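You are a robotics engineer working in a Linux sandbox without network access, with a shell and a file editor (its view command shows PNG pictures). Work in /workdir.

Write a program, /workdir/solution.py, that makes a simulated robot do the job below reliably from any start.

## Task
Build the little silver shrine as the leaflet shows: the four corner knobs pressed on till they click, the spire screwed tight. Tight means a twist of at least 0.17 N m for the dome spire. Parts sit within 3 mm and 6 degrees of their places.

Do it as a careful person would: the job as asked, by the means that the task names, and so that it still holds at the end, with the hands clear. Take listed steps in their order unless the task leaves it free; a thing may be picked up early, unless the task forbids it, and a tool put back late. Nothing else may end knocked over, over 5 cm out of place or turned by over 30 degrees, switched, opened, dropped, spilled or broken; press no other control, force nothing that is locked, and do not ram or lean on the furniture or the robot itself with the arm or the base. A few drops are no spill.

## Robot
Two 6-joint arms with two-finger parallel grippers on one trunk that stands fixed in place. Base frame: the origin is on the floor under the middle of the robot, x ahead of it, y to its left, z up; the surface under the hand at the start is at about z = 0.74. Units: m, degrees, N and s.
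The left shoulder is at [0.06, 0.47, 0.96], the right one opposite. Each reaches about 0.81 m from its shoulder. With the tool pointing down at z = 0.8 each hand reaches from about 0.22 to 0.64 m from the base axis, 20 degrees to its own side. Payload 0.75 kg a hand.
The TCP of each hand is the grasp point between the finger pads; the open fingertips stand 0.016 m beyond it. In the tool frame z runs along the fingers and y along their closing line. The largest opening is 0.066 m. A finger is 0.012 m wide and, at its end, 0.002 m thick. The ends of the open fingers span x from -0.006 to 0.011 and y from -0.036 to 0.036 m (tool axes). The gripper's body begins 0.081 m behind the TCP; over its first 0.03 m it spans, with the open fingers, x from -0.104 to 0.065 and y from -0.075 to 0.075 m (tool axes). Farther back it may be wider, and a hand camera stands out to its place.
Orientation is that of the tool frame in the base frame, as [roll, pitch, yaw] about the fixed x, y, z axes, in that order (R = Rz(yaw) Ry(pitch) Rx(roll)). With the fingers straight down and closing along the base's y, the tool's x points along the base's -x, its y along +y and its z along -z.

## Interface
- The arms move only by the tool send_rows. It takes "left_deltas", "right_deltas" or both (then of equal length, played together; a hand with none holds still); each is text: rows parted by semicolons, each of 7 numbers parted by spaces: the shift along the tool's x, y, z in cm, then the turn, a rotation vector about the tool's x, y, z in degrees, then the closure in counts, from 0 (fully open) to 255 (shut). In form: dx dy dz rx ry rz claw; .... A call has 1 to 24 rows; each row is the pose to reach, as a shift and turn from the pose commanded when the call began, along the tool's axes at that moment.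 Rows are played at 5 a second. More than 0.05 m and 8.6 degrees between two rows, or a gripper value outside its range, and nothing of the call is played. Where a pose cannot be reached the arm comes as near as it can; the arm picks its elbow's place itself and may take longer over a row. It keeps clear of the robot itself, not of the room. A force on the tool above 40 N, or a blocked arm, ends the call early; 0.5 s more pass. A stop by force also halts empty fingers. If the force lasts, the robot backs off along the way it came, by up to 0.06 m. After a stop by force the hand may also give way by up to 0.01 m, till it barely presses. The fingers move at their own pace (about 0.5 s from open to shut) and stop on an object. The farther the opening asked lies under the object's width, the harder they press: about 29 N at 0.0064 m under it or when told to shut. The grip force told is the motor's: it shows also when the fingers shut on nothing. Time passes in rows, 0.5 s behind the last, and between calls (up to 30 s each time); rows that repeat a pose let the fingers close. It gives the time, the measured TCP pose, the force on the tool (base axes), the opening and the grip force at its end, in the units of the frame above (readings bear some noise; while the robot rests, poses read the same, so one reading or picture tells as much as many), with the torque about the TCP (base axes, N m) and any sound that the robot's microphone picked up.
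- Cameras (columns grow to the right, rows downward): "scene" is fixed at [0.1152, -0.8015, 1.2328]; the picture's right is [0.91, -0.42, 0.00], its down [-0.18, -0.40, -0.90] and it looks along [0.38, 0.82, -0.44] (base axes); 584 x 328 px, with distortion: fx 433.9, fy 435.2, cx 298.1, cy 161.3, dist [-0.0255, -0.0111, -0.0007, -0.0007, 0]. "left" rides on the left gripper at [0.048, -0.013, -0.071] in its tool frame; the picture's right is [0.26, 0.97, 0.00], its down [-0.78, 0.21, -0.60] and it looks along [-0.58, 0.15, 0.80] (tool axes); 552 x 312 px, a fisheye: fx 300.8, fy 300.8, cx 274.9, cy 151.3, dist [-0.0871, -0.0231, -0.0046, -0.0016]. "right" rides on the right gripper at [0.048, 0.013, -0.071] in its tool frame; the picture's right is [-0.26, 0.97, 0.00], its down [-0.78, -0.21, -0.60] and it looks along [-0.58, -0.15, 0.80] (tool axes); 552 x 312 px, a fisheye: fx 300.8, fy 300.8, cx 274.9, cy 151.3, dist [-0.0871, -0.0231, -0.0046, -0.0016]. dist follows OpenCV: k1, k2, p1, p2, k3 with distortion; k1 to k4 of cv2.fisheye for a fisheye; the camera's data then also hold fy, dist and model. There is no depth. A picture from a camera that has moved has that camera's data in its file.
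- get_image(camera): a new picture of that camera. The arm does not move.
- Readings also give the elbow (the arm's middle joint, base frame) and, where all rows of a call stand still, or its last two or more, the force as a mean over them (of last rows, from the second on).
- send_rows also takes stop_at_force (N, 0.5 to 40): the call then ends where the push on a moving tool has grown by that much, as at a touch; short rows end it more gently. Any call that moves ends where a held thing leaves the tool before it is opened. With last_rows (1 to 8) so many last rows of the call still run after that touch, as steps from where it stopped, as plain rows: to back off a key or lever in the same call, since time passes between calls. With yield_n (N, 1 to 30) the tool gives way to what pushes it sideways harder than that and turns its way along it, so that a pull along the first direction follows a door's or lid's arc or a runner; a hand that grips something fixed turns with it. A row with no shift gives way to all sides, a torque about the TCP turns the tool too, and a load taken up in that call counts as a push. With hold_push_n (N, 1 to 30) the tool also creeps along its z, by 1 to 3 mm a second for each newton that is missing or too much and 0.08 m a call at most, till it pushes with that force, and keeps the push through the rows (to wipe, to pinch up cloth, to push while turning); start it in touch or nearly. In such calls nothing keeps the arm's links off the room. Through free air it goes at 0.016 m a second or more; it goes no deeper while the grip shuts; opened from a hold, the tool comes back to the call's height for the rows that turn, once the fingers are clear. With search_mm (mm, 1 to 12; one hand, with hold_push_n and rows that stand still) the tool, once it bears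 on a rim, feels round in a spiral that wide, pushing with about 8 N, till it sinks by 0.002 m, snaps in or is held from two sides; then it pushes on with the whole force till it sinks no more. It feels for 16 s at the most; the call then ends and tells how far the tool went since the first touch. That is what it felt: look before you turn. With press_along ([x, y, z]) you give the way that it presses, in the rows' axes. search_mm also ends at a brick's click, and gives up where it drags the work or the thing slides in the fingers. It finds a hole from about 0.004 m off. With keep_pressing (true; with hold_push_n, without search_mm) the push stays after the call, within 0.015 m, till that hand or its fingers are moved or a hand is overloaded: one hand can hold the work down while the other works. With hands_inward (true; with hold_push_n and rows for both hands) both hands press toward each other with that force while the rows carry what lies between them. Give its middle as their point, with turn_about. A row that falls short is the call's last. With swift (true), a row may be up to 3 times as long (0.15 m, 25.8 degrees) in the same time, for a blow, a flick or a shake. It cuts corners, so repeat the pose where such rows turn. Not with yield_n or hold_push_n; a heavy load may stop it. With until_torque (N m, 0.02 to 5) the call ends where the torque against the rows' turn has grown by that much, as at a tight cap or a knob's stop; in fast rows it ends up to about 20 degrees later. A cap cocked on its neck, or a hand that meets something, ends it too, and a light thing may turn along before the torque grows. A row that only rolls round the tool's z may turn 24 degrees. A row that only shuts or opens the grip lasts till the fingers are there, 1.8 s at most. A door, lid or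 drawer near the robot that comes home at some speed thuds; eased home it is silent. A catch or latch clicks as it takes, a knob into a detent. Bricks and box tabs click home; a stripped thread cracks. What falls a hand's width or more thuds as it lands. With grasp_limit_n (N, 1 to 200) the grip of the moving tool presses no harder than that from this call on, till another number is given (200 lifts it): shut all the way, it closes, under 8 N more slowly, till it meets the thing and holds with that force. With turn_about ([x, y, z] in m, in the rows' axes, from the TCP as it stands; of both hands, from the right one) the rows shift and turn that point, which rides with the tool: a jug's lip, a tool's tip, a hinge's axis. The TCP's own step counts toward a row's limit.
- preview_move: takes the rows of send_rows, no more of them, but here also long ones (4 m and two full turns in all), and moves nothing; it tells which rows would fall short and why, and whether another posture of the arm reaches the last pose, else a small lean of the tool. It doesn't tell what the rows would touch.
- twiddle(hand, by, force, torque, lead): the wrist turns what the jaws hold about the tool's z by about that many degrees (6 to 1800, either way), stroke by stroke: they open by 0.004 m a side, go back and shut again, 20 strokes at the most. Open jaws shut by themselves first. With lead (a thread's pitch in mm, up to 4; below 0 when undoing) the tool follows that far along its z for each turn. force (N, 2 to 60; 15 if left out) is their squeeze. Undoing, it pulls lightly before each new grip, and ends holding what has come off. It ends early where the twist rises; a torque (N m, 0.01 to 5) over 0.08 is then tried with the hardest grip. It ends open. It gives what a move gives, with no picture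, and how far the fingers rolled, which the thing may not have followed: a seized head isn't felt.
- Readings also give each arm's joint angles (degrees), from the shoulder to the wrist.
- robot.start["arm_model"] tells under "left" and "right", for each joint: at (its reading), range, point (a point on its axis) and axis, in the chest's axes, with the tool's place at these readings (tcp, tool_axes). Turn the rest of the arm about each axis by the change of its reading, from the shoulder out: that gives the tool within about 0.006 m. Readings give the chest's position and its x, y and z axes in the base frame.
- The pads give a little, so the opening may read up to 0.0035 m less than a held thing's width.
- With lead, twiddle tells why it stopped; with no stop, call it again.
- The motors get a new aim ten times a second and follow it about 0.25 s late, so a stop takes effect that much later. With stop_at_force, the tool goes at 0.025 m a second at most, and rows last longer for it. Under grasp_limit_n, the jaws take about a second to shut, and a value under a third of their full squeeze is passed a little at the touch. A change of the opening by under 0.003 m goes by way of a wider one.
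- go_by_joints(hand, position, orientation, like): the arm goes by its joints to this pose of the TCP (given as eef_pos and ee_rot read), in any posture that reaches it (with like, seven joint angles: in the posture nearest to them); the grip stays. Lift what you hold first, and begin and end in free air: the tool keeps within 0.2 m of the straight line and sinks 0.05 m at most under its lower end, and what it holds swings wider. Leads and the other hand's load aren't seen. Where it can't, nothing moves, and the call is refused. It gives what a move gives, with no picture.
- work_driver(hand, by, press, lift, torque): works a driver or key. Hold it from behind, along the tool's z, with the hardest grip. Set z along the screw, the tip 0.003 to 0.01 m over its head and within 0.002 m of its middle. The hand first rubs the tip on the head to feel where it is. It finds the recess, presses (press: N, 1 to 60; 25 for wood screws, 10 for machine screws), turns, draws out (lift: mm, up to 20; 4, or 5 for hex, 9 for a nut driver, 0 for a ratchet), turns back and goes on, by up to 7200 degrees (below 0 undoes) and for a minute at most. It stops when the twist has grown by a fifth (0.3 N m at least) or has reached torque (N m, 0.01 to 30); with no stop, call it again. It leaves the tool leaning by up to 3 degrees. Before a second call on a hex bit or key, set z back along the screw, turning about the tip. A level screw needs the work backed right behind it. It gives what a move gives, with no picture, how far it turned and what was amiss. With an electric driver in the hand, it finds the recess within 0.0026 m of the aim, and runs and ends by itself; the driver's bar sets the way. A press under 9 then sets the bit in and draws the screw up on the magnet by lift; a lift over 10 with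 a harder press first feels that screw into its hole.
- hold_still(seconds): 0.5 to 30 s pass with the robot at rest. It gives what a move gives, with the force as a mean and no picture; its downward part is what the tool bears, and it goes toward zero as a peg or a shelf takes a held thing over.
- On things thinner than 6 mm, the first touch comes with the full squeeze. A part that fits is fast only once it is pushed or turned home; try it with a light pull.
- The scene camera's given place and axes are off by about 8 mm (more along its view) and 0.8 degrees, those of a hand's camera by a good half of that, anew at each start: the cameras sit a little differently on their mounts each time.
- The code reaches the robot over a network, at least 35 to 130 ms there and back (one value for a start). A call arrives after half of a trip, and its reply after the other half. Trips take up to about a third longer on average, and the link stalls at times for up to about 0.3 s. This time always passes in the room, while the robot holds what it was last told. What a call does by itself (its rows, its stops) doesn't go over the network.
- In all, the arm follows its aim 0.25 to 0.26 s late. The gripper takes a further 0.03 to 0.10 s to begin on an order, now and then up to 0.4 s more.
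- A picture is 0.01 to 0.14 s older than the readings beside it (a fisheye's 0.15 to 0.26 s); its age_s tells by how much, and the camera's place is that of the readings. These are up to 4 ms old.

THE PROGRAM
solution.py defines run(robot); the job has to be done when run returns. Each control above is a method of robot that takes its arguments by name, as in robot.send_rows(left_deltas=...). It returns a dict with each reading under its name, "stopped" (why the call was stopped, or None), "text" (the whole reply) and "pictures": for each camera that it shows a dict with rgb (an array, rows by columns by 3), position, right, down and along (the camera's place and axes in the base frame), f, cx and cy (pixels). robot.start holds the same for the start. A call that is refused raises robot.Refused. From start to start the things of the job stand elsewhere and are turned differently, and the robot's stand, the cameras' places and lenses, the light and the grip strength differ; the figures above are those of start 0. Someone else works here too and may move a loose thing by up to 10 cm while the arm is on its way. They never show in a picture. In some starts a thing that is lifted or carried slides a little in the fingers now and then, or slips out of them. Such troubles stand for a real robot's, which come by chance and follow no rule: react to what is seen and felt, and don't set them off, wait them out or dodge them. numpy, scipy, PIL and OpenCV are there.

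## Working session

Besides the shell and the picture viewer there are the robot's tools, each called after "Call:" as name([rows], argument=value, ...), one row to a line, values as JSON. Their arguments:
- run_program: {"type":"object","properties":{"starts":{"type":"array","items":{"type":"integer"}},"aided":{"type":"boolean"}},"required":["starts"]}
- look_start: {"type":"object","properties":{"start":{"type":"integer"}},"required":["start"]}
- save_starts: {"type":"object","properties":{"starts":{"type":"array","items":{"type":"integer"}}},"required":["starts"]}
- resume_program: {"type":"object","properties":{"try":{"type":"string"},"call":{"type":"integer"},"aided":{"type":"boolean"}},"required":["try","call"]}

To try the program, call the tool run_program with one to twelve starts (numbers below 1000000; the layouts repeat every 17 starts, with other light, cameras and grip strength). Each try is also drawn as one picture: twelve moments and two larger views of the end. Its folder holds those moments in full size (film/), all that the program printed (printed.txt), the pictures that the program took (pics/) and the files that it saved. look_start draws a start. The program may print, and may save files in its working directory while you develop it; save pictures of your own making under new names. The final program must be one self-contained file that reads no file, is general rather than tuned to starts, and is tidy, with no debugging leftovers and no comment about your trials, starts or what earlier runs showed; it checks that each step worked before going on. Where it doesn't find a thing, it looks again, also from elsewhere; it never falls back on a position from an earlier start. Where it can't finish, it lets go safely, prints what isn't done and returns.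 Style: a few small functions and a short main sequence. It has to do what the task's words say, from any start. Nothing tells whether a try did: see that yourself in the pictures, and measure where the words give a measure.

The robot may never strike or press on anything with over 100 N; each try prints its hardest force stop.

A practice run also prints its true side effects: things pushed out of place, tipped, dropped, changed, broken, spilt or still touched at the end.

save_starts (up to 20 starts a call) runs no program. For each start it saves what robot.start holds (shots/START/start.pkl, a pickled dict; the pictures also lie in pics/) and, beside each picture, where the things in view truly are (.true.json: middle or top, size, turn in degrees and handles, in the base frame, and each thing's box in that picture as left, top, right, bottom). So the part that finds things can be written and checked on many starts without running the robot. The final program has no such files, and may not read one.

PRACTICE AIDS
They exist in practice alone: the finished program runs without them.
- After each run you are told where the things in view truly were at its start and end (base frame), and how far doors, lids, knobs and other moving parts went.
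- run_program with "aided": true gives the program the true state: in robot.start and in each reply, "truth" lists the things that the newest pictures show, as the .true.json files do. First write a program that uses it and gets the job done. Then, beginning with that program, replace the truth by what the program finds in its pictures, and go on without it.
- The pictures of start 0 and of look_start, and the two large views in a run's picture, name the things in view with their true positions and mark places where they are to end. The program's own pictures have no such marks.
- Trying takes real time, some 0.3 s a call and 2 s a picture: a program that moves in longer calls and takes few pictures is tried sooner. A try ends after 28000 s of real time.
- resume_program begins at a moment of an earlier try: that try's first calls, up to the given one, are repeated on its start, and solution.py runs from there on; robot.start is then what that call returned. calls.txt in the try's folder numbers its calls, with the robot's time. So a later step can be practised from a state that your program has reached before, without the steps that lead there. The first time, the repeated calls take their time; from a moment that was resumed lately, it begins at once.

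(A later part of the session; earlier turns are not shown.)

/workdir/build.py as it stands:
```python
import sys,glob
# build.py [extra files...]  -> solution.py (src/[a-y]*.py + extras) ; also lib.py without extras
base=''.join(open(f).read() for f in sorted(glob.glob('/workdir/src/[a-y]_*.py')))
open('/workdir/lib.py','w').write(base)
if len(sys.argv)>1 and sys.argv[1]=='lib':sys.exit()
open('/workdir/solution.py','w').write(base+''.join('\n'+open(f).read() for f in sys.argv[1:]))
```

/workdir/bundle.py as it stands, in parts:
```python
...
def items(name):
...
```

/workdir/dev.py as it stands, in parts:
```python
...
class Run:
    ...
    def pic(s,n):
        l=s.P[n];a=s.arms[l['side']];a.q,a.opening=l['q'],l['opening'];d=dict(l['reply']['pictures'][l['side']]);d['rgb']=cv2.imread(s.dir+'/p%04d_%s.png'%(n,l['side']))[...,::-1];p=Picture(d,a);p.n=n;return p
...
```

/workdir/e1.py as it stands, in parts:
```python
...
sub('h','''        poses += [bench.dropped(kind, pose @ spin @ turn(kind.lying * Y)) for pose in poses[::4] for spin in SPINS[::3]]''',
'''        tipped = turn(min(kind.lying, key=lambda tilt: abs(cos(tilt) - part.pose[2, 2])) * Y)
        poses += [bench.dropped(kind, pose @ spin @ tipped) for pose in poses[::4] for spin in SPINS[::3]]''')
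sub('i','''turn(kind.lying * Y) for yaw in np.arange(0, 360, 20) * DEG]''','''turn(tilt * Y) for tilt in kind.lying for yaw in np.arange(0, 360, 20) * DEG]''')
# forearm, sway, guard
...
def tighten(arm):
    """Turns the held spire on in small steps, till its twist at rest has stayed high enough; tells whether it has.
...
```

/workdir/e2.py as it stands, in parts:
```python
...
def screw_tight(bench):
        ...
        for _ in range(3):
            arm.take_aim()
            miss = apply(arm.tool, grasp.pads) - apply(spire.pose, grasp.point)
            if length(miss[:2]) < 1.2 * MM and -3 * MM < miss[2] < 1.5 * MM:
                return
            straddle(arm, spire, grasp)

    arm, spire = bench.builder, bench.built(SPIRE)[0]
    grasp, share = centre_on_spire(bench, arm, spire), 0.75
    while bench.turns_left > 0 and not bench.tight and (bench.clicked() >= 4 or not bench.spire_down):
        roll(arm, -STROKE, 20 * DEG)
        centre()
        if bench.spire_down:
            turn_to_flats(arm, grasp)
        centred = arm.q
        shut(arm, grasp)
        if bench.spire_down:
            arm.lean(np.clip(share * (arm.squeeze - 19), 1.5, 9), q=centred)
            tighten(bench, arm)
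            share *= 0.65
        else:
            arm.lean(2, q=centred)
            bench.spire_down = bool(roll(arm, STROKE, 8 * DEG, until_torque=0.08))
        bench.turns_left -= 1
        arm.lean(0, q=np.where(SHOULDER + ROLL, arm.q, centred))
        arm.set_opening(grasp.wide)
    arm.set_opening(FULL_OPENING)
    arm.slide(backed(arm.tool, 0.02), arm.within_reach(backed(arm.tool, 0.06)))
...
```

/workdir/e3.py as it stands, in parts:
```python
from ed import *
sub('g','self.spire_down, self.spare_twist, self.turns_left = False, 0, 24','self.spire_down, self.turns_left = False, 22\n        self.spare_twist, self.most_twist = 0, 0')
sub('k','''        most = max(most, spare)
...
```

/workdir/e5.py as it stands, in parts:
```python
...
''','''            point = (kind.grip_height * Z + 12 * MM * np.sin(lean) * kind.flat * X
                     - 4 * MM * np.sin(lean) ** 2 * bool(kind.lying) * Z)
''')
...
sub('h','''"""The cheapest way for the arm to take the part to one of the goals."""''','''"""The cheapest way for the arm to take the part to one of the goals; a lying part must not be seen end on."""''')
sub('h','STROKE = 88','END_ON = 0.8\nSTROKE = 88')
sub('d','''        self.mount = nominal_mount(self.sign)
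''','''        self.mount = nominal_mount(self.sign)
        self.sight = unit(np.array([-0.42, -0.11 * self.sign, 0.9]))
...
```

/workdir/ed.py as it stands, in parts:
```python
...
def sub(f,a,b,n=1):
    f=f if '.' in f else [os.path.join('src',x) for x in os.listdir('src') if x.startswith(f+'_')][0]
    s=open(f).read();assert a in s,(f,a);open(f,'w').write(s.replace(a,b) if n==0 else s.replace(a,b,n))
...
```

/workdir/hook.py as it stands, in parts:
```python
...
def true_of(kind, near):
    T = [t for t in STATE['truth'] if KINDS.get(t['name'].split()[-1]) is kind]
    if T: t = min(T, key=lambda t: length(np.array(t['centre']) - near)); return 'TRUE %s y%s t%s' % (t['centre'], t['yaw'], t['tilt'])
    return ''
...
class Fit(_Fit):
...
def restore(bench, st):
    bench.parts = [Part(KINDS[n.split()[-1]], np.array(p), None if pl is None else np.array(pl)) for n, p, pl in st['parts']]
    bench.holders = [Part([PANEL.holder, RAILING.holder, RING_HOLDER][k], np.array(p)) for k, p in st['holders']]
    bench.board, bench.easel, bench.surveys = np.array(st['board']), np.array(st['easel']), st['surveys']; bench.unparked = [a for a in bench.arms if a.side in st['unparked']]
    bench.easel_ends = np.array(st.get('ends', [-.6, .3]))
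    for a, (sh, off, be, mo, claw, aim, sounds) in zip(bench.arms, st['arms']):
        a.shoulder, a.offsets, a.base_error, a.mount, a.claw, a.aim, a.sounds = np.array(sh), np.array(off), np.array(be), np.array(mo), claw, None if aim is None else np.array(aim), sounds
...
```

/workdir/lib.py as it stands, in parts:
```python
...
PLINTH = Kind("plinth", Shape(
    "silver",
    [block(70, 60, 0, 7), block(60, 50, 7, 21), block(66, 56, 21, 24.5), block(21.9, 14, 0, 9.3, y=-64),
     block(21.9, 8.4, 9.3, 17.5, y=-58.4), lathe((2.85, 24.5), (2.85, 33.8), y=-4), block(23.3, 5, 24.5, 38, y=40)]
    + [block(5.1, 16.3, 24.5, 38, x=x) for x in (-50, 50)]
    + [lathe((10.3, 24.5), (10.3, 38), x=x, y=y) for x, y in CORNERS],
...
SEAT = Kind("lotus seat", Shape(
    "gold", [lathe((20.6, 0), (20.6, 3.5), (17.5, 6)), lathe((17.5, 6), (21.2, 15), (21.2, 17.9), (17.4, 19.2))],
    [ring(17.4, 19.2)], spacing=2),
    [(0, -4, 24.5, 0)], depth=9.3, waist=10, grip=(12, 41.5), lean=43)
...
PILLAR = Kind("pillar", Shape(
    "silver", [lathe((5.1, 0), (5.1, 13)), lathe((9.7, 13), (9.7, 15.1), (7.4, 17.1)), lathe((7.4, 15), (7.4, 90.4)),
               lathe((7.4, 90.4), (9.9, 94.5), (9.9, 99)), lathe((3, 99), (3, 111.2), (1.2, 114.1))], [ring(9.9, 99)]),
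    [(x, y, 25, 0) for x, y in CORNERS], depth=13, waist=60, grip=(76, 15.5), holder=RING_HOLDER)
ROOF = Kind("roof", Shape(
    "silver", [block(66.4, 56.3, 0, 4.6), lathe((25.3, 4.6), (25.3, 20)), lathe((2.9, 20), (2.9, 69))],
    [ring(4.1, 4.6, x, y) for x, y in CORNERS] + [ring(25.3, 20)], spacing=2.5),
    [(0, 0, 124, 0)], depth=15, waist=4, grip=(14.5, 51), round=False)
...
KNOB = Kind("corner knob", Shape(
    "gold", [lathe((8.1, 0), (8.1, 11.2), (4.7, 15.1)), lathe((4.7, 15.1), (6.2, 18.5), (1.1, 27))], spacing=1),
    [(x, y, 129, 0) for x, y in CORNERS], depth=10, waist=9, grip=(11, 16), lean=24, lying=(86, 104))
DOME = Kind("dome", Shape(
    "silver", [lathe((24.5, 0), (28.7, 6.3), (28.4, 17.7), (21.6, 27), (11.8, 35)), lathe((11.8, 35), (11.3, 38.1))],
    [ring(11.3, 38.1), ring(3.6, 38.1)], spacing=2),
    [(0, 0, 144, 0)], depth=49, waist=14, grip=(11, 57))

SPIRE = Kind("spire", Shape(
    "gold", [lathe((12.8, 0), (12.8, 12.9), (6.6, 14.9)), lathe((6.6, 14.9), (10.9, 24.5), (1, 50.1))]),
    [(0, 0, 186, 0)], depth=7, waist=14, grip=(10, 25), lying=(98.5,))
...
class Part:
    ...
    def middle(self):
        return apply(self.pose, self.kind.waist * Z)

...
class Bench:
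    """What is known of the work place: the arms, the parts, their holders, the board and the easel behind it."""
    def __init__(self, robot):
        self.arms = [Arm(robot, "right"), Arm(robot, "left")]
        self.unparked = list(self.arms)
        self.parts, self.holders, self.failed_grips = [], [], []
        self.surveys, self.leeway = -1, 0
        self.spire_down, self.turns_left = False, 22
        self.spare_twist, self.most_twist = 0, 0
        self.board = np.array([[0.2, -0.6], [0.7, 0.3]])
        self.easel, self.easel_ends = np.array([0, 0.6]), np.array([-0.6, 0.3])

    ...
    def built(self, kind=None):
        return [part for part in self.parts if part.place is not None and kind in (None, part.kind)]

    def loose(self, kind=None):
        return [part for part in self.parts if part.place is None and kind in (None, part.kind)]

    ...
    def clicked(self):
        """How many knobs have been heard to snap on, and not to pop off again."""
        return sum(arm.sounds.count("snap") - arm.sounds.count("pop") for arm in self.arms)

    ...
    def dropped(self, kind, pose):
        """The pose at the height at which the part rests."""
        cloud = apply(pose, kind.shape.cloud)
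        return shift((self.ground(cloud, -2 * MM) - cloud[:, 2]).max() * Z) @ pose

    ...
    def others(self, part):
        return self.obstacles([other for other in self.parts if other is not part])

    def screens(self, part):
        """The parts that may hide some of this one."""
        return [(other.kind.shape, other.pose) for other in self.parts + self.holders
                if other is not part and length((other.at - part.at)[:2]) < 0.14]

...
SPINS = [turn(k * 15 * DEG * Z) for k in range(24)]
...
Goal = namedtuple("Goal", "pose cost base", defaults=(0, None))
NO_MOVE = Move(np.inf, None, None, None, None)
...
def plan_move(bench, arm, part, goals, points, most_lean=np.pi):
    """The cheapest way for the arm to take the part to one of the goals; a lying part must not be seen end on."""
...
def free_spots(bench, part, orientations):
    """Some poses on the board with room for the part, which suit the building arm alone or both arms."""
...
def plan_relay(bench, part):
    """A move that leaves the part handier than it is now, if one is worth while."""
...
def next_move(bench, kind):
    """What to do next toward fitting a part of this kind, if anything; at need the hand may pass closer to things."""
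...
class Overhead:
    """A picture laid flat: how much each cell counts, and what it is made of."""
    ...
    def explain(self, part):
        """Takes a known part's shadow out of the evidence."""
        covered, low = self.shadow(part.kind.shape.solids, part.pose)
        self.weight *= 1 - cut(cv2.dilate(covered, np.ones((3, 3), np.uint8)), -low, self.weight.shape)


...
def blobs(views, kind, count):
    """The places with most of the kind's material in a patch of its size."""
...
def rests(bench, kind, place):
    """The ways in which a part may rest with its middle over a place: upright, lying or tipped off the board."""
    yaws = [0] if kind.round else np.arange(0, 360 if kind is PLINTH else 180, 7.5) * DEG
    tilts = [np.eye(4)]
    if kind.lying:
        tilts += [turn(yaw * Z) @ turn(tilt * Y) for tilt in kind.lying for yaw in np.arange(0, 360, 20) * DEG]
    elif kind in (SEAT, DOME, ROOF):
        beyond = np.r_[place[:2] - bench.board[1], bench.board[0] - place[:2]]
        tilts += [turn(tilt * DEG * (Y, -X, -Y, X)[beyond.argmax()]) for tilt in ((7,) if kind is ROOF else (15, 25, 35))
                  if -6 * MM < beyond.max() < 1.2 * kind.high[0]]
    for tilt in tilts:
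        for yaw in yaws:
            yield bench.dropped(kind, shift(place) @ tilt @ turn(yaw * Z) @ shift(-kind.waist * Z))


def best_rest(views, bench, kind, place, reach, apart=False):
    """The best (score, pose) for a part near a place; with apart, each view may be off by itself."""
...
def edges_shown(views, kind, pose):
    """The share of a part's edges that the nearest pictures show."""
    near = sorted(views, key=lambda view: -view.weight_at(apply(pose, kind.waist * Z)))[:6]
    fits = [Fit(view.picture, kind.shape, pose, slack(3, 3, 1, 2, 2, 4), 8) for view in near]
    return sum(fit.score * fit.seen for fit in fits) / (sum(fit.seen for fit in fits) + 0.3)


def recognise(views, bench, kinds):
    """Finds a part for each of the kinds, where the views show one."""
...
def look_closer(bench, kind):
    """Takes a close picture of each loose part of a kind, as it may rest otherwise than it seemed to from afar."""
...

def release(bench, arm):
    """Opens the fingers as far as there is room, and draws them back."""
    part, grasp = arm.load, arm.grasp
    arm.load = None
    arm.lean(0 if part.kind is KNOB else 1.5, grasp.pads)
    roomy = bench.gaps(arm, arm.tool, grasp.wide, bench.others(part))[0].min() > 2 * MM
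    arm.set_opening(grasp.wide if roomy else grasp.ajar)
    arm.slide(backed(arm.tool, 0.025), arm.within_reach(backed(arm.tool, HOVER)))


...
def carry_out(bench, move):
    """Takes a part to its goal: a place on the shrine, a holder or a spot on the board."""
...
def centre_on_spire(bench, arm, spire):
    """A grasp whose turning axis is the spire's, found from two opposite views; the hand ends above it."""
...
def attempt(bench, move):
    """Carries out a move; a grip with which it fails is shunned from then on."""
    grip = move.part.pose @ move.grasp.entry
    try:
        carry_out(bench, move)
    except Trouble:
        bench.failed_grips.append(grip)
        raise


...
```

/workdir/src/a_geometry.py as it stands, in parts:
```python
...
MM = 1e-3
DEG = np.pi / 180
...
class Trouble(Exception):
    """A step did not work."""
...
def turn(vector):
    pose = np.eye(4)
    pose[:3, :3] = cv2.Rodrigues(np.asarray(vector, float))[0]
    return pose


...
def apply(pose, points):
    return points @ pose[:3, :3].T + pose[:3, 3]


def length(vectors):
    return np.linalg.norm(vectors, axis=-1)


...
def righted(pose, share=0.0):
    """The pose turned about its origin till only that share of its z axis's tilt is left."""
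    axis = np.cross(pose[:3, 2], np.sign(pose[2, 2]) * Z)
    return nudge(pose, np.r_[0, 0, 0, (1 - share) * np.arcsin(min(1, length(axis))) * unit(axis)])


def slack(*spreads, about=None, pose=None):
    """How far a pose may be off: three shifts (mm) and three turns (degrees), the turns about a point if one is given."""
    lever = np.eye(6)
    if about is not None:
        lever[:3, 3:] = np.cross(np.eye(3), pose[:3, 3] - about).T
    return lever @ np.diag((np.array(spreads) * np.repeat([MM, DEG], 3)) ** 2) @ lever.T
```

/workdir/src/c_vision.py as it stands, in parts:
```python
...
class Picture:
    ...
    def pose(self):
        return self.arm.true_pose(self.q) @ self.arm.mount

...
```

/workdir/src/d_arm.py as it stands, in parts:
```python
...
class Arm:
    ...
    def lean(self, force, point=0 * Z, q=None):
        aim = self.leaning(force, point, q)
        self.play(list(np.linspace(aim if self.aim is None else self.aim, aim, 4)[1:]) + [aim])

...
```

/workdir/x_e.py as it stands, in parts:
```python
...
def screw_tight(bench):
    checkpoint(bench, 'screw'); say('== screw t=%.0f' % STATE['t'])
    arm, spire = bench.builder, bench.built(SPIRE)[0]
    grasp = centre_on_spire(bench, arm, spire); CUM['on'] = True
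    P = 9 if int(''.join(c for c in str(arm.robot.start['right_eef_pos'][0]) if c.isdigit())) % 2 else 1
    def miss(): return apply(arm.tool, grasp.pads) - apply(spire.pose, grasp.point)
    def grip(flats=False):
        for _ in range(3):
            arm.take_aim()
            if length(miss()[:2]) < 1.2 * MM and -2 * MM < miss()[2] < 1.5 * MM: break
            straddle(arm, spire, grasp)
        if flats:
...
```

```bash
cd /workdir; export OMP_NUM_THREADS=1; cat dev.py | cut -c1-220; cat p1.py | cut -c1-250; cat ed.py
```

```text
from lib import *
import pickle,json,glob,time
np.set_printoptions(precision=2,suppress=True,linewidth=200)
def fake(side,start=0):
    class R: pass
    R.start=pickle.load(open(f'/workdir/shots/{start%17}/start.pkl','rb'));return Arm(R,side)
def overlay(pic,items,sc=3,pad=15,camera=None,full=False,text='',**kw):
    cam=pic.pose if camera is None else camera
    T=[Trace(pic,cam,s,p,**kw) for s,p in items];A=np.vstack([t.pixels for t in T]+[np.zeros((0,2))])
    if full or not len(A):x0,y0,x1,y1=0,0,552,312
    else:x0,y0=np.maximum(A.min(0)-pad,0).astype(int);x1,y1=(A.max(0)+pad).astype(int)
    im=cv2.resize(pic.rgb[y0:y1,x0:x1,::-1].astype(np.uint8),None,fx=sc,fy=sc,interpolation=cv2.INTER_CUBIC)
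    for t in T:
        for u,o in zip(t.pixels,t.outline):cv2.circle(im,tuple(((u-[x0,y0]+.5)*sc*4-2).astype(int)),3,(255,0,255) if o else (255,128,0),-1,cv2.LINE_AA,2)
    if text:cv2.putText(im,text,(3,14),0,.5,(0,255,255),1)
    return im
def sheet(ims,cols,f='/workdir/v/a.png'):
    h=max(i.shape[0] for i in ims);w=max(i.shape[1] for i in ims);rows=(len(ims)+cols-1)//cols
    M=np.zeros((rows*h,cols*w,3),np.uint8)
    for k,i in enumerate(ims): M[k//cols*h:k//cols*h+i.shape[0],k%cols*w:k%cols*w+i.shape[1]]=i
    cv2.imwrite(f,M)
def truth(start):
    th={}
    for c in ['scene','left','right']:
        for t in json.load(open(f'/workdir/shots/{start%17}/pics/000_{c}.true.json'))['things']: th[(t['name'],tuple(t['centre']))]=t
    return [th[k] for k in sorted(th)]
def oldpic(arm,p):
    arm.q=arm.backward(np.block([[p['tcp'][1],p['tcp'][0][:,None]],[0,0,0,1]]));arm.opening=p['w'];return Picture(p,arm)
def vec(T):return np.r_[T[:3,3]/MM,turn_of(T)/DEG]
class Run:
    def __init__(s,name):
        s.dir=glob.glob(f'/workdir/runs/{name}')[0];s.L=pickle.load(open(s.dir+'/log.pkl','rb'));s.start=s.L[0]['reply'];s.arms={h:Arm(s,h) for h in('right','left')}
        s.P={l['n']:l for l in s.L if l['call']=='get_image' and 'side' in l};s.final()
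    def final(s):
        for l in s.P.values():a=s.arms[l['side']];a.offsets,a.base_error,a.mount=l['offsets'],l['base'],l['mount']
    def pic(s,n):
        l=s.P[n];a=s.arms[l['side']];a.q,a.opening=l['q'],l['opening'];d=dict(l['reply']['pictures'][l['side']]);d['rgb']=cv2.imread(s.dir+'/p%04d_%s.png'%(n,l['side']))[...,::-1];p=Picture(d,a);p.n=n;return p
    def tagged(s):
        out=[];t=None
        for l in s.L:
            if l['call']=='tag':t=l;out.append((l,[]))
            elif l['call']=='get_image' and out:out[-1][1].append(l['n'])
        return out
KINDS={'plinth':PLINTH,'seat':SEAT,'panel':PANEL,'railing':RAILING,'pillar':PILLAR,'roof':ROOF,'knob':KNOB,'dome':DOME,'spire':SPIRE}
def true_bench(N,upto=None):
    class R: pass
    R.start=pickle.load(open(f'/workdir/shots/{N%17}/start.pkl','rb'));b=Bench(R)
    for t in truth(N):
        k=KINDS[t['name'].split()[-1]];P=shift(t['centre'])@turn(t['yaw']*DEG*Z)@turn(t['tilt']*DEG*Y)@shift(-t['size'][2]/2*Z)
        if k is PLINTH:P=P@shift([0,.009,0])
        b.parts.append(Part(k,P,np.eye(4) if k is PLINTH else None))
    c=np.mean([p.at[:2] for p in b.loose(PILLAR)],0)+[.055,.17];b.board=np.array([c-[.16,.32],c+[.16,.32]]);b.easel=np.array([0,max(c[0]+.185,max(p.at[0] for p in b.parts)+.03)])
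    b.holders=[Part(p.kind.holder,p.pose) for p in b.parts if p.kind.holder]
    for k in LEAFLET[:LEAFLET.index(upto)] if upto else ():
        for p,pl in zip(b.loose(k),k.places):p.place=pl;p.pose=b.plinth.pose@pl
    return b
def why(b,arm,tool,opening,points,rise,level=0):
    g,h=b.gaps(tool,opening,points,level)
    return 'tilt %.0f room %.0f %.0f %.0f gap %.1f(easel %.0f robot %.0f) h %.1f cost %.1f'%(np.arccos(-tool[2,2].clip(-1,1))/DEG,arm.room(tool)/DEG,arm.room(raised(tool,rise))/DEG,arm.room(backed(tool,.025))/DEG,g.min()

_h=open('/workdir/hook.py').read();exec(_h[_h.index('def restore'):_h.index('_run = run')])
def bench_at(st,N=0):
    class R: pass
    R.start=pickle.load(open(f'/workdir/shots/{N%17}/start.pkl','rb'));b=Bench(R);restore(b,st);return b
# replan at logged checkpoints with lying parts
from dev import *
import sys
def restore(bench, st):
    bench.parts = [Part(KINDS[n.split()[-1]], np.array(p), None if pl is None else np.array(pl)) for n, p, pl in st['parts']]
    bench.holders = [Part([PANEL.holder, RAILING.holder, RING_HOLDER][k], np.array(p)) for k, p in st['holders']]
    bench.board, bench.easel, bench.surveys = np.array(st['board']), np.array(st['easel']), st['surveys']; bench.easel_ends = np.array(st['ends'])
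    for a, (sh, off, be, mo, claw, aim, sounds) in zip(bench.arms, st['arms']): a.shoulder, a.offsets, a.base_error, a.mount = np.array(sh), np.array(off), np.array(be), np.array(mo)
for name in sys.argv[1:]:
    R=Run(name);done=set()
    for l in R.L:
        if l.get('name')=='checkpoint' and l['label'] in('corner knob','spire'):
            b=Bench(R);restore(b,l['state']);k=KINDS[l['label'].split()[-1]]
            if k in done or not b.loose(k) or not all(p.lying for p in b.loose(k)):continue
            done.add(k)
            for it in range(5):
                t=time.time()
                try:m=next_move(b,k)
                except Trouble as e:print(name,l['n'],e);break
                T=m.part.pose@m.grasp.tool
                print(name,l['n'],k.name,m.arm.side,(m.part.at/MM).round(),'->',(m.goal.pose[:3,3]/MM).round(),'cost %.1f lean %.0f/%.0f depth %.1f leeway %.1f cpu %.0f'%(m.cost,np.arccos(-m.grasp.tool[2,2])/DEG,np.arccos(min(1,-T[2,2]))/DEG,m.grasp.
                if m.goal.pose[2,2]>.5:break
                m.part.pose=m.goal.pose
import os;os.chdir('/workdir')
def sub(f,a,b,n=1):
    f=f if '.' in f else [os.path.join('src',x) for x in os.listdir('src') if x.startswith(f+'_')][0]
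    s=open(f).read();assert a in s,(f,a);open(f,'w').write(s.replace(a,b) if n==0 else s.replace(a,b,n))
def between(f,a,b,new):
    f=f if '.' in f else [os.path.join('src',x) for x in os.listdir('src') if x.startswith(f+'_')][0]
    s=open(f).read();i=s.index(a);j=s.index(b,i+1) if b else len(s);open(f,'w').write(s[:i]+new+s[j:])
```

```bash
cd /workdir; cat src/a_geometry.py src/b_shapes.py src/c_vision.py src/f_calibration.py
```

```text
"""Builds the little silver shrine with two arms, guided by the hand cameras."""
from collections import namedtuple
from contextlib import suppress
from itertools import chain
from math import acos, atan2, cos, hypot, sin

import cv2
import numpy as np
from scipy.optimize import least_squares
from scipy.spatial import ConvexHull, cKDTree
from scipy.spatial.distance import cdist
from scipy.spatial.transform import Rotation

MM = 1e-3
DEG = np.pi / 180
X, Y, Z = np.eye(3)
TRAY_TOP = 0.752
TABLE_TOP = 0.740


class Trouble(Exception):
    """A step did not work."""


# ---------------------------------------------------------------- geometry
# A pose is a 4 x 4 matrix. Lengths are in m, except in the parts' drawings (mm).

def turn(vector):
    pose = np.eye(4)
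    pose[:3, :3] = cv2.Rodrigues(np.asarray(vector, float))[0]
    return pose


def shift(vector):
    pose = np.eye(4)
    pose[:3, 3] = vector
    return pose


def turn_of(pose):
    return Rotation.from_matrix(pose[:3, :3]).as_rotvec()


def inverse(pose):
    return np.linalg.inv(pose)


def apply(pose, points):
    return points @ pose[:3, :3].T + pose[:3, 3]


def length(vectors):
    return np.linalg.norm(vectors, axis=-1)


def unit(vectors):
    return vectors / (length(vectors)[..., None] + 1e-12)


def nudge(pose, step):
    """The pose shifted by step[:3] and turned about its origin by step[3:]."""
    moved = turn(step[3:]) @ pose
    moved[:3, 3] = pose[:3, 3] + step[:3]
    return moved


def step_to(start, goal):
    """The step that nudges start onto goal."""
    return np.r_[goal[:3, 3] - start[:3, 3], turn_of(goal @ inverse(start))]


def pointing_down(yaw, lean=0.0, toward=0.0):
    """A tool orientation whose fingertips lean out in the compass direction toward."""
    axis = np.array([np.sin(toward), -np.cos(toward), 0])
    return turn(lean * axis) @ turn(yaw * Z) @ turn(np.pi * Y)


def backed(tool, distance):
    return tool @ shift(-distance * Z)


def raised(pose, height):
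    return shift(height * Z) @ pose


def righted(pose, share=0.0):
    """The pose turned about its origin till only that share of its z axis's tilt is left."""
    axis = np.cross(pose[:3, 2], np.sign(pose[2, 2]) * Z)
    return nudge(pose, np.r_[0, 0, 0, (1 - share) * np.arcsin(min(1, length(axis))) * unit(axis)])


def slack(*spreads, about=None, pose=None):
    """How far a pose may be off: three shifts (mm) and three turns (degrees), the turns about a point if one is given."""
    lever = np.eye(6)
    if about is not None:
        lever[:3, 3:] = np.cross(np.eye(3), pose[:3, 3] - about).T
    return lever @ np.diag((np.array(spreads) * np.repeat([MM, DEG], 3)) ** 2) @ lever.T

# ------------------------------------------------------------------ shapes

def ring(radius, z, x=0, y=0, corners=24):
    angles = np.arange(corners) * 2 * np.pi / corners
    return np.c_[x + radius * np.cos(angles), y + radius * np.sin(angles), np.full(corners, z)]


def rectangle(half_x, half_y, z, x=0, y=0):
    return np.array([[-1, -1, 0], [1, -1, 0], [1, 1, 0], [-1, 1, 0]]) * [half_x, half_y, 0] + [x, y, z]


def block(half_x, half_y, low, high, x=0, y=0):
    return np.vstack([rectangle(half_x, half_y, z, x, y) for z in (low, high)])


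def lathe(*profile, x=0, y=0):
    return np.vstack([ring(radius, z, x, y) for radius, z in profile])


def plate(half_thickness, *profile):
    return np.array([[side * half, face * half_thickness, z]
                     for half, z in profile for side in (-1, 1) for face in (-1, 1)])


def hull_edges(points):
    """The edges of a convex solid, each with the normals of its two faces."""
    hull = ConvexHull(points)
    normals = hull.equations[:, :3]
    for face, corners in enumerate(hull.simplices):
        for corner, other in enumerate(hull.neighbors[face]):
            if other > face and normals[face] @ normals[other] < 0.99999:
                yield *points[np.delete(corners, corner)], normals[face], normals[other]


class Shape:
    """Convex solids, and marks on their top faces, sampled along their edges."""

    def __init__(self, colour, solids, marks=(), spacing=1.5, creases=False):
        self.colour, self.spacing, self.creases = colour, spacing, creases
        self.solids = [np.asarray(points, float) * MM for points in solids]
        self.planes = [np.unique(ConvexHull(points).equations.round(6), axis=0) for points in self.solids]
        edges = [(*edge, False) for points in self.solids for edge in hull_edges(points)]
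        edges += [(a * MM, b * MM, Z, Z, True) for loop in marks for a, b in zip(loop, np.roll(loop, 1, 0))]
        samples = []
        for a, b, first, second, mark in edges:
            span = length(b - a) / (spacing * MM)
            count = max(1, round(span))
            for share in (np.arange(count) + 0.5) / count:
                sharp = mark or (creases and first @ second < 0.85)
                samples.append((a + share * (b - a), unit(b - a), first, second, sharp, span / count))
        self.points, self.along, self.first, self.second, self.sharp, self.weight = map(np.array, zip(*samples))
        self.cloud = self.points[np.unique((self.points / (3 * MM)).round(), axis=0, return_index=True)[1]]

    def gap(self, points):
        """How far, at least, each point is from the shape; below zero, it is inside."""
        return np.min([(planes[:, :3] @ points.T + planes[:, 3:]).max(0) for planes in self.planes], 0)

    def crossing(self, eye, points):
        """Which sight lines meet the shape before their point, and which behind it."""
        before, behind = np.zeros((2, len(points)), bool)
        for planes in self.planes:
            height = points @ planes[:, :3].T + planes[:, 3] + 0.1 * MM
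            slope = (eye - points) @ planes[:, :3].T + 1e-15
            reach = -height / slope
            enter = np.where(slope < 0, reach, -np.inf).max(1)
            leave = np.where(slope > 0, reach, 1).min(1)
            before |= np.maximum(enter, 0) < leave
            behind |= enter < np.minimum(leave, 0)
        return before, behind

    def edges_seen(self, eye):
        """The samples that show as edges from the eye, and which of them are outline."""
        sight = eye - self.points
        first, second = (sight * self.first).sum(1) > 0, (sight * self.second).sum(1) > 0
        index = np.flatnonzero((first != second) | (self.sharp & first))
        before, behind = self.crossing(eye, self.points[index])
        outline = (first != second)[index] & ~behind
        keep = ~before & (outline | self.sharp[index] | self.creases)
        return index[keep], outline[keep]


def hidden(screens, eye, points):
    """Which points the screens, each a shape and its pose, hide from the eye."""
    return np.any([np.zeros(len(points), bool)] + [shape.crossing(apply(inverse(pose), eye), apply(inverse(pose), points))[0]
                                                   for shape, pose in screens], 0)


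# ------------------------------------------------------------------ vision

def nominal_mount(sign):
    """A hand camera's pose in its tool's frame."""
    axes = np.array([[-0.2565 * sign, 0.9665, 0], [-0.7758, -0.2058 * sign, -0.5965], [-0.5765, -0.153 * sign, 0.8026]])
    pose = shift([0.048, 0.013 * sign, -0.071])
    pose[:3, :3] = Rotation.from_matrix(axes.T).as_matrix()
    return pose


# Sections of a finger in the tool's frame (mm): z, lowest x, highest x, and y from the pad's plane, inner and outer.
FINGER = np.array([[16, -1.8, 8.1, 0.1, 1.9], [-32, -19.2, 17.6, 4.9, 23], [-62, -30, 28, 5, 42]])


def finger_corners(opening, side, sections=FINGER):
    return np.array([[x * MM, side * (opening / 2 + y * MM), z * MM]
                     for z, *rest in sections for x in rest[:2] for y in rest[2:]])


def ramp(values, start, end):
    return np.clip((values - start) / (end - start), 0, 1).astype(np.float32)


def sample(image, pixels):
    flat = pixels.reshape(len(pixels), -1, 2).astype(np.float32)
    values = cv2.remap(image, flat, None, cv2.INTER_LINEAR, borderMode=cv2.BORDER_REPLICATE)
    return values.reshape(pixels.shape[:-1] + image.shape[2:]).astype(np.float32)


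class Picture:
    """A hand camera's picture, with where it was taken and what its pixels are made of (0 to 255)."""

    def __init__(self, data, arm):
        self.data, self.arm, self.q, self.opening = data, arm, arm.q, arm.opening
        self.focal = np.array([data["f"], data["fy"]])
        self.centre = np.array([data["cx"], data["cy"]])
        self.distortion = np.r_[data["dist"][::-1], 1]
        self.rgb = np.ascontiguousarray(data["rgb"], np.uint8)
        self.size = np.array(self.rgb.shape[1::-1])
        self.free = self.beside_fingers()
        self.made_of = {name: (255 * share).round().astype(np.uint8) for name, share in self.materials().items()}

    @property
    def pose(self):
        return self.arm.true_pose(self.q) @ self.arm.mount

    def project(self, points):
        """The pixels of points given in the camera's frame."""
        radius = length(points[..., :2]) + 1e-12
        angle = np.minimum(np.arctan2(radius, points[..., 2]), 1.25)
        scale = angle * np.polyval(self.distortion, angle ** 2) / radius
        return points[..., :2] * scale[..., None] * self.focal + self.centre

    def rays(self, pixels):
        """The sight lines of pixels, in the camera's frame."""
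        plane = (pixels - self.centre) / self.focal
        angles = np.linspace(0, 1.25, 200)
        angle = np.interp(length(plane), angles * np.polyval(self.distortion, angles ** 2), angles)[..., None]
        return np.concatenate([np.sin(angle) * unit(plane), np.cos(angle)], -1)

    def finger_pixels(self, sections):
        covered = np.zeros(self.rgb.shape[:2], np.uint8)
        for side in (-1, 1):
            for pair in zip(sections, sections[1:]):
                corners = apply(inverse(self.arm.mount), finger_corners(self.opening, side, pair))
                hull = cv2.convexHull((corners[:, :2] / corners[:, 2:].clip(0.004)).astype(np.float32))[:, 0]
                loop = np.vstack([np.linspace(a, b, 12) for a, b in zip(hull, np.roll(hull, -1, 0))])
                cv2.fillPoly(covered, [self.project(np.c_[loop, np.ones(len(loop))]).round().astype(np.int32)], 1)
        return covered

    def beside_fingers(self):
        """One where the picture shows the room, zero on the fingers and around the lens's circle."""
        free = 1 - cv2.dilate(self.finger_pixels(FINGER), np.ones((7, 7), np.uint8))
        free &= cv2.circle(np.zeros_like(free), self.centre.round().astype(int).tolist(), 268, 1, -1)
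        return cv2.copyMakeBorder(free[3:-3, 3:-3], 3, 3, 3, 3, cv2.BORDER_CONSTANT)

    def materials(self):
        """How much each pixel looks like each material, with the grey fingers as white balance."""
        smooth = cv2.GaussianBlur(self.rgb.astype(np.float32), (0, 0), 0.7)
        logs = np.log(smooth + 6)
        warm, yellow, bright = logs[..., 0] - logs[..., 1], logs[..., 1] - logs[..., 2], smooth.max(2)
        fingers = (self.finger_pixels(FINGER[:2]) > 0) & (bright < 80) & (warm > -0.1)
        if fingers.sum() > 500:
            warm, yellow = warm - np.median(warm[fingers]), yellow - np.median(yellow[fingers])
        gold = ramp(yellow, 0.36, 0.62) * ramp(warm, -0.16, -0.04)
        tint = warm + 0.5 * yellow
        grey = np.maximum(ramp(tint, -0.19, -0.11) * ramp(tint, 0.24, 0.14), ramp(smooth.min(2), 205, 230))
        return {"gold": np.maximum(gold, ramp(warm, 0.42, 0.6)), "silver": grey * ramp(bright, 35, 60),
                "wood": ramp(tint, 0.05, 0.2) * (1 - gold), "felt": ramp(warm, -0.2, -0.3), "dark": ramp(bright, 95, 60)}


class Trace:
    """The edges that a shape at a pose should show in a picture; where it is shaded, its own colour counts less."""

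    def __init__(self, picture, camera, shape, pose, screens=(), masked=True, shaded=False):
        self.picture, self.shape, self.view, self.shaded = picture, shape, inverse(camera), shaded
        index, self.outline = shape.edges_seen(apply(inverse(pose), camera[:3, 3]))
        self.points = apply(pose, shape.points[index])
        self.pixels = self.project(self.points)
        along = self.project(self.points + 0.1 * MM * shape.along[index] @ pose[:3, :3].T) - self.pixels
        outward = self.project(self.points + 0.1 * MM * (shape.first + shape.second)[index] @ pose[:3, :3].T)
        self.normals = unit(along[:, ::-1] * [1, -1])
        self.normals *= np.where(((outward - self.pixels) * self.normals).sum(1) < 0, -1, 1)[:, None]
        self.weight = np.minimum(length(along) * 10 * shape.spacing * shape.weight[index] / 3, 1)
        self.whole = self.weight.sum() + 1e-9
        if len(index):
            inside = ((self.pixels > 3) & (self.pixels < picture.size - 4)).all(1)
            self.weight *= inside * (sample(picture.free, self.pixels) if masked else 1)
        self.weight *= ~hidden(screens, camera[:3, 3], self.points)
        keep = self.weight > 0
        self.points, self.pixels, self.normals, self.outline, self.weight = (
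            values[keep] for values in (self.points, self.pixels, self.normals, self.outline, self.weight))

    def project(self, points):
        return self.picture.project(apply(self.view, points))

    def matches(self, spread):
        """How far out along each normal the picture has the edge (pixels), and how clear it is."""
        steps = np.arange(-np.ceil(2.5 * spread) - 3, np.ceil(2.5 * spread) + 3.1, 0.5)
        line = self.pixels[:, None] + steps[:, None] * self.normals[:, None]
        across = self.normals[:, None, ::-1] * [1, -1]
        colours = sum(sample(self.picture.rgb, line + side * across) for side in (-1, 0, 1)) / 3
        material = sample(self.picture.made_of[self.shape.colour], line) / 255
        slope = length(colours[:, 6:-4] - colours[:, 4:-6])
        inner, outer = material[:, :-10], material[:, 10:]
        own = 0.65 + 0.5 * inner if self.shaded else (0.15 + inner) * ((inner > outer + 0.2) | (self.shape.colour != "gold"))
        fitting = np.where(self.outline[:, None], own * (1.3 - outer) / 1.5, 0.5)
        clearness = (slope ** 2 / (slope ** 2 + 10 ** 2) * fitting)[:, 1:-1]
        peak = (slope[:, 1:-1] >= slope[:, :-2]) & (slope[:, 1:-1] > slope[:, 2:])
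        score = peak * clearness * slope[:, 1:-1] ** 0.3 * np.exp(-0.5 * (steps[6:-6] / spread) ** 2)
        rows, best = np.arange(len(score)), score.argmax(1)
        before, top, after = (slope[rows, best + k] for k in range(3))
        offset = steps[6 + best] + 0.25 * (before - after) / np.minimum(before - 2 * top + after, -1e-6)
        return offset, np.minimum(2 * clearness[rows, best], 1) * (score[rows, best] > 0)

    def best_shift(self, reach):
        """The sideways step (pixels) at which the outline best parts the material from the rest."""
        every = np.flatnonzero(self.outline)[::1 + self.outline.sum() // 120]
        if len(every) < 4:
            return np.zeros(2), 0
        steps = np.linspace(-reach, reach, 2 * min(int(reach / 1.5) + 1, 16) + 1)
        shifts = np.stack(np.meshgrid(steps, steps), -1).reshape(-1, 2)
        gap = max(2, steps[1] - steps[0])
        material = cv2.GaussianBlur(self.picture.made_of[self.shape.colour] / np.float32(255), (0, 0), gap / 2)
        places = self.pixels[every] + shifts[:, None]
        contrast = sample(material, places - gap * self.normals[every]) - sample(material, places + gap * self.normals[every])
        scores = (contrast * sample(self.picture.free, places)) @ self.weight[every] / self.weight[every].sum()
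        best = np.argmax(scores - 0.05 * (length(shifts) / reach) ** 2)
        return shifts[best], scores[best]

    def jacobian(self, origin):
        """How the edges move along their normals as the shape is nudged."""
        motions = [step[:3] + np.cross(step[3:], self.points - origin) for step in np.eye(6)]
        return np.stack([((self.project(self.points + 1e-5 * motion) - self.pixels) * self.normals).sum(1) / 1e-5
                         for motion in motions], 1)


class Fit:
    """A pose that lays a shape's edges on a picture's.

    covariance tells how far the pose may be from the guess; reach is how many pixels aside the shape
    is sought first. score is the share of edges found, seen the share in view.
    """

    def __init__(self, picture, shape, guess, covariance, reach=0, camera=None, spreads=(4, 3, 2, 1.3, 1.1), **options):
        camera = picture.pose if camera is None else camera
        prior = np.linalg.inv(covariance)
        self.pose, self.score, self.seen, self.information = guess, 0, 0, prior
        for count, spread in enumerate(((reach,) if reach else ()) + tuple(spreads)):
            trace = Trace(picture, camera, shape, self.pose, **options)
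            if len(trace.points) < 6:
                self.score = self.seen = 0
                return
            if reach and count == 0:
                offset, clearness, spread = trace.normals @ trace.best_shift(reach)[0], 1, 3
            else:
                offset, clearness = trace.matches(spread)
            jacobian, pull = trace.jacobian(self.pose[:3, 3]), prior @ step_to(self.pose, guess)
            step = np.zeros(6)
            for again in range(4):
                miss = offset - jacobian @ step
                outlier = (miss / (0.6 * spread)) ** 2 * (again > 0)
                weighted = jacobian.T * (trace.weight * clearness / (1 + outlier) ** 2 / spread ** 2)
                self.information = weighted @ jacobian + prior
                step = np.linalg.solve(self.information, weighted @ offset + pull)
            self.pose = nudge(self.pose, step)
        self.score = trace.weight @ (clearness * (abs(miss) < 0.9)) / trace.weight.sum()
        self.seen = trace.weight.sum() / trace.whole



# ------------------------------------------------------------- calibration

def find_mount(arm, pictures):
    """Finds the camera's place on the hand from the outline of the open fingers."""
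    fingers = Shape("dark", [finger_corners(FULL_OPENING, side, FINGER[:2]) / MM for side in (-1, 1)], spacing=1)
    fingers.weight[fingers.points[:, 2] < -0.030] = 0
    mean = Picture(dict(pictures[0].data, rgb=np.mean([picture.rgb for picture in pictures], 0)), arm)
    mean.free[:] = 1
    nominal = nominal_mount(arm.sign)
    fits = [Fit(mean, fingers, shift(depth * MM * nominal[:3, 2]), slack(6, 6, 6, 0.4, 0.4, 0.4), reach=30,
                camera=nominal, spreads=(6, 4, 3, 2, 1.5, 1.2), masked=False) for depth in (-6, 0, 6)]
    arm.mount = inverse(max(fits, key=lambda fit: fit.score).pose) @ nominal


def find_offsets(arms, sightings, guess):
    """Finds the joints' offsets, and the plinth's pose, from sightings of it: pictures, each with a fit."""
    seen = [(picture, inverse(picture.pose) @ fit.pose) for picture, fit in sightings]
    scale = np.r_[50 * MM, 50 * MM, MM, 0.3 * DEG, 0.3 * DEG, 0.3,
                  np.tile([0.7 * DEG] * 3 + [2 * DEG] * 3 + [2 * MM, 2 * MM, 5 * MM], len(arms))]
    noise = np.array([MM, MM, 1.5 * MM, 0.6 * DEG, 0.6 * DEG, 0.4 * DEG])

    def adopt(scaled):
        for arm, values in zip(arms, (scaled * scale)[6:].reshape(-1, 9)):
            arm.offsets, arm.base_error = USUAL_OFFSETS + values[:6], values[6:]
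        return nudge(guess, (scaled * scale)[:6])

    def misses(scaled):
        plinth = adopt(scaled)
        errors = [step_to(inverse(picture.pose) @ plinth, pose) / noise / max(1, length(pose[:3, 3]) / 0.22) ** 2
                  for picture, pose in seen]
        return np.r_[np.ravel(errors), scaled]

    return adopt(least_squares(misses, np.zeros(len(scale)), loss="soft_l1", max_nfev=25).x)
```

```bash
cd /workdir; export OMP_NUM_THREADS=1; cat > e4.py <<'EOF'
from ed import *
sub('e','depth=49, waist=14, grip=(11, 57))','depth=49, waist=14, grip=(10, 57), lying=(133,))')
sub('i','''    if kind.lying:
        tilts += [turn(yaw * Z)''','''    if kind is not DOME or bench.surveys > 0:
        tilts += [turn(yaw * Z)''')
sub('i','    elif kind in (SEAT, DOME, ROOF):','    if kind in (SEAT, DOME, ROOF):')
sub('h','- 4 * MM * np.sin(lean) ** 2 * bool(kind.lying) * Z)','- 4 * MM * np.sin(lean) ** 2 * (kind in (KNOB, SPIRE)) * Z)')
sub('h','''        tipped = turn(min(kind.lying, key=lambda tilt: abs(cos(tilt) - part.pose[2, 2])) * Y)
        poses += [bench.dropped(kind, pose @ spin @ tipped) for pose in poses[::4] for spin in SPINS[::3]]
''','''        tilt = SELF_RIGHTING if kind is DOME else min(kind.lying, key=lambda tilt: abs(cos(tilt) - part.pose[2, 2]))
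        poses += [bench.dropped(kind, pose @ spin @ turn(tilt * Y)) for pose in poses[::4] for spin in SPINS[::3]]
''')
sub('h','END_ON = 0.8\n','END_ON = 0.8\nSELF_RIGHTING = 38 * DEG\n')
sub('k','''    release(bench, arm)
    part.pose = pose
''','''    release(bench, arm)
    part.pose = pose if part.lying else bench.dropped(part.kind, righted(pose))
''')
sub('g','self.spire_down, self.turns_left = False, 22','self.spire_down, self.turns_left, self.press = False, 24, None')
sub('k','grasp, share = centre_on_spire(bench, arm, spire), 0.75','grasp = centre_on_spire(bench, arm, spire)')
sub('k','''            arm.lean(np.clip(share * (arm.squeeze - 19), 1.5, 9), q=centred)
            tighten(bench, arm)
            share *= 0.65
''','''            press = np.clip(bench.press or 0.75 * (arm.squeeze - 19), 2.5, 9)
            arm.lean(press, q=centred)
            tighten(bench, arm)
            bench.press = press + 3 if bench.clicked() < 4 else 0.75 * press
''')
EOF
python3 e4.py; python3 build.py lib; cat > r6.py <<'EOF'
from dev import *
import sys
R=Run('024_start87');cps=[l for l in R.L if l.get('name')=='checkpoint' and l['label']=='stock']
for k in (1,2,3,4):
    b=Bench(R);restore(b,cps[k]['state']);b.surveys=1
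    pics=[R.pic(n) for n in R.P if cps[k]['n']<n<=cps[k]['n']+64]
    views=[Overhead(p) for p in pics]
    for v in views:
        for p in b.built():v.explain(p)
    t=time.time();f=recognise(views,b,[DOME,SPIRE])
    for p in f:print(len(pics),p.kind.name,apply(p.pose,(p.kind.low+p.kind.high)/2).round(3).tolist(),p.pose[:3,2],time.time()-t)
    if k==1:
        for pl in blobs(views,DOME,14):
            if length(pl[:2]-[.343,.253])<.05:
                s,P=best_rest(views,b,DOME,pl,.018);print(pl,s,P[:3,2],edges_shown(views,DOME,P))
        b.parts=b.built()+f;t=time.time();m=next_move(b,DOME)
        if m:print(m.arm.side,m.cost,m.goal.pose[:3,3],m.goal.pose[:3,2],(m.part.pose@m.grasp.tool)[:3,2],(m.goal.pose@m.grasp.tool)[:3,2],time.time()-t)
EOF
python3 r6.py
```

```text
20 dome [0.34, 0.256, 0.761] [ 0.37 -0.63 -0.68] 1.8626220226287842
20 spire [0.436, 0.222, 0.751] [-0.17  0.97 -0.15] 1.862886905670166
left 45.82005764428045 [0.35 0.04 0.77] [-0.44 -0.44  0.79] [-0.11  0.7  -0.71] [-0.36 -0.72 -0.59] 11.159524917602539
20 dome [0.339, 0.256, 0.761] [ 0.37 -0.63 -0.68] 1.9436190128326416
20 spire [0.436, 0.224, 0.751] [-0.17  0.97 -0.15] 1.9438514709472656
20 dome [0.34, 0.256, 0.761] [ 0.37 -0.63 -0.68] 1.8661718368530273
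20 spire [0.436, 0.222, 0.751] [-0.17  0.97 -0.15] 1.866459846496582
20 dome [0.34, 0.256, 0.761] [ 0.37 -0.63 -0.68] 2.0206031799316406
20 spire [0.436, 0.225, 0.751] [-0.17  0.97 -0.15] 2.0208334922790527
```

```bash
cd /workdir; export OMP_NUM_THREADS=1; python3 - <<'EOF'
from ed import *
sub('e','lying=(133,))','lying=(92, 133))')
EOF
cat > x_e.py <<'EOF'
def build(bench):
    if not STATE.get('tipped'):
        STATE['tipped'] = 1
        for _ in range(3):
            dome = bench.loose(DOME)[0]
            for tilt in (108, 100, 94):
                goals = [Goal(bench.dropped(DOME, pose @ spin @ turn(tilt * DEG * Y))) for pose in list(free_spots(bench, dome, SPINS[:1]))[::4] for spin in SPINS[::3]]
                move = min((plan_move(bench, arm, dome, goals, bench.others(dome)) for arm in bench.arms), key=lambda m: m.cost)
                if move is not NO_MOVE: break
            else: print('no tipping move'); return
            carry_out(bench, move)
            if dome.lying: break
        print('tipped', tilt)
        raise Trouble('tipped')
    for _ in range(4):
        if not bench.loose(DOME): raise Trouble('no dome')
        dome = bench.loose(DOME)[0]
        print('dome', dome.middle, np.arccos(dome.pose[2, 2].clip(-1, 1)) / DEG, true_of(DOME, dome.at))
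        if not dome.lying: break
        for bench.leeway in (0, 1.5 * MM, 3 * MM, 5 * MM):
            move = plan_relay(bench, dome)
            if move: break
        else: print('no relay'); return
        attempt(bench, move)
    look_closer(bench, DOME); print('end', dome.middle, np.arccos(dome.pose[2, 2].clip(-1, 1)) / DEG, true_of(DOME, dome.at))
MOST_STOCKS = 3
EOF
python3 build.py hook.py x_e.py; cat > r7.py <<'EOF'
from dev import *
import sys
for name in sorted(glob.glob('runs/024*')):
    R=Run(name[5:]);cps=[l for l in R.L if l.get('name')=='checkpoint']
    b=Bench(R);restore(b,cps[1]['state']);b.surveys=1
    pics=[R.pic(n) for n in R.P if n<=cps[1]['n']]
    views=[Overhead(p) for p in pics]
    for v in views:
        for p in b.parts:
            if p.kind in (PLINTH,ROOF,PILLAR):v.explain(p)
    f=recognise(views,b,[DOME])
    print(name,[(p.middle.round(3).tolist(),round(np.arccos(p.pose[2,2].clip(-1,1))/DEG)) for p in f+b.loose(DOME)])
EOF
python3 r7.py
```

```text
runs/024_start64 [([0.341, 0.189, 0.767], 133), ([0.341, 0.195, 0.765], 35)]
runs/024_start67 [([0.41, -0.008, 0.766], 0), ([0.41, -0.008, 0.766], 0)]
runs/024_start73 [([0.316, 0.033, 0.766], 0), ([0.316, 0.033, 0.766], 0)]
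runs/024_start74 [([0.385, 0.063, 0.766], 0), ([0.384, 0.063, 0.766], 0)]
runs/024_start82 [([0.352, 0.152, 0.765], 133), ([0.35, 0.158, 0.754], 0)]
runs/024_start86 [([0.4, -0.02, 0.766], 0), ([0.4, -0.02, 0.766], 0)]
runs/024_start87 [([0.326, 0.172, 0.775], 133), ([0.325, 0.18, 0.765], 35)]
runs/024_start88 [([0.301, 0.09, 0.775], 133), ([0.298, 0.093, 0.766], 0)]
runs/024_start92 [([0.572, -0.239, 0.766], 0), ([0.572, -0.239, 0.766], 0)]
runs/024_start99 [([0.35, 0.154, 0.765], 133), ([0.349, 0.157, 0.754], 0)]
```

```bash
cd /workdir; export OMP_NUM_THREADS=1; python3 - <<'EOF'
from ed import *
sub('i','if kind is not DOME or bench.surveys > 0:','if kind is not DOME or DOME in bench.fumbled:')
sub('g','self.parts, self.holders, self.failed_grips = [], [], []','self.parts, self.holders, self.failed_grips, self.fumbled = [], [], [], []')
sub('l','''        bench.failed_grips.append(grip)
''','''        bench.failed_grips.append(grip)
        bench.fumbled.append(move.part.kind)
''')
sub('x_e.py',"print('tipped', tilt)","print('tipped', tilt); bench.fumbled.append(DOME)")
EOF
python3 build.py hook.py x_e.py; cat > r8.py <<'EOF'
from dev import *
import sys,lib
for name in sorted(glob.glob('runs/024*')):
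    R=Run(name[5:]);st=None;done=set()
    for l in R.L:
        if l.get('name')=='checkpoint':st=l
        if l.get('name')=='fit' and l['who']=='fit_from' and l['kind']=='dome' and st['n'] not in done:
            done.add(st['n']);b=Bench(R);restore(b,st['state']);b.fumbled=[DOME];p=R.pic(l['pic']);d=b.loose(DOME)[0]
            S={}
            for g in rests(b,DOME,d.middle):
                up,ly=g[2,2]>.998,g[2,2]<.5
                f=Fit(p,DOME.shape,g,slack(6,6,2,*((1,1,3) if up else (.3,.3,12) if ly else (8,8,3))),20,screens=b.screens(d),shaded=True)
                t=round(np.arccos(g[2,2].clip(-1,1))/DEG);S[t]=max(S.get(t,0),round(f.score+.05*up,2))
            print(name[5:],l['pic'],{k:float(v) for k,v in S.items()})
EOF
python3 r8.py
```

```text
024_start64 611 {0: 0.24, 92: 0.33, 133: 0.37, 15: 0.6, 25: 0.52, 35: 0.29}
024_start64 614 {0: 0.28, 92: 0.36, 133: 0.44, 15: 0.63, 25: 0.36, 35: 0.34}
024_start64 646 {0: 0.71, 92: 0.29, 133: 0.38}
024_start67 644 {0: 0.68, 92: 0.34, 133: 0.31}
024_start73 749 {0: 0.71, 92: 0.28, 133: 0.27}
024_start74 639 {0: 0.77, 92: 0.31, 133: 0.26}
024_start82 698 {0: 0.55, 92: 0.27, 133: 0.33}
024_start82 725 {0: 0.73, 92: 0.28, 133: 0.32}
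024_start86 582 {0: 0.74, 92: 0.26, 133: 0.26}
024_start87 564 {0: 0.42, 92: 0.33, 133: 0.35, 15: 0.37, 25: 0.62, 35: 0.4}
024_start87 567 {0: 0.39, 92: 0.31, 133: 0.41, 15: 0.37, 25: 0.61, 35: 0.59}
024_start88 641 {0: 0.4, 92: 0.36, 133: 0.38, 15: 0.41, 25: 0.64, 35: 0.66}
024_start88 644 {0: 0.38, 92: 0.33, 133: 0.35, 15: 0.37, 25: 0.57, 35: 0.62}
024_start92 750 {0: 0.79, 92: 0.33, 133: 0.37}
024_start99 694 {0: 0.6, 92: 0.23, 133: 0.33}
024_start99 722 {0: 0.76, 92: 0.26, 133: 0.33}
024_start99 725 {0: 0.75, 92: 0.27, 133: 0.29}
```

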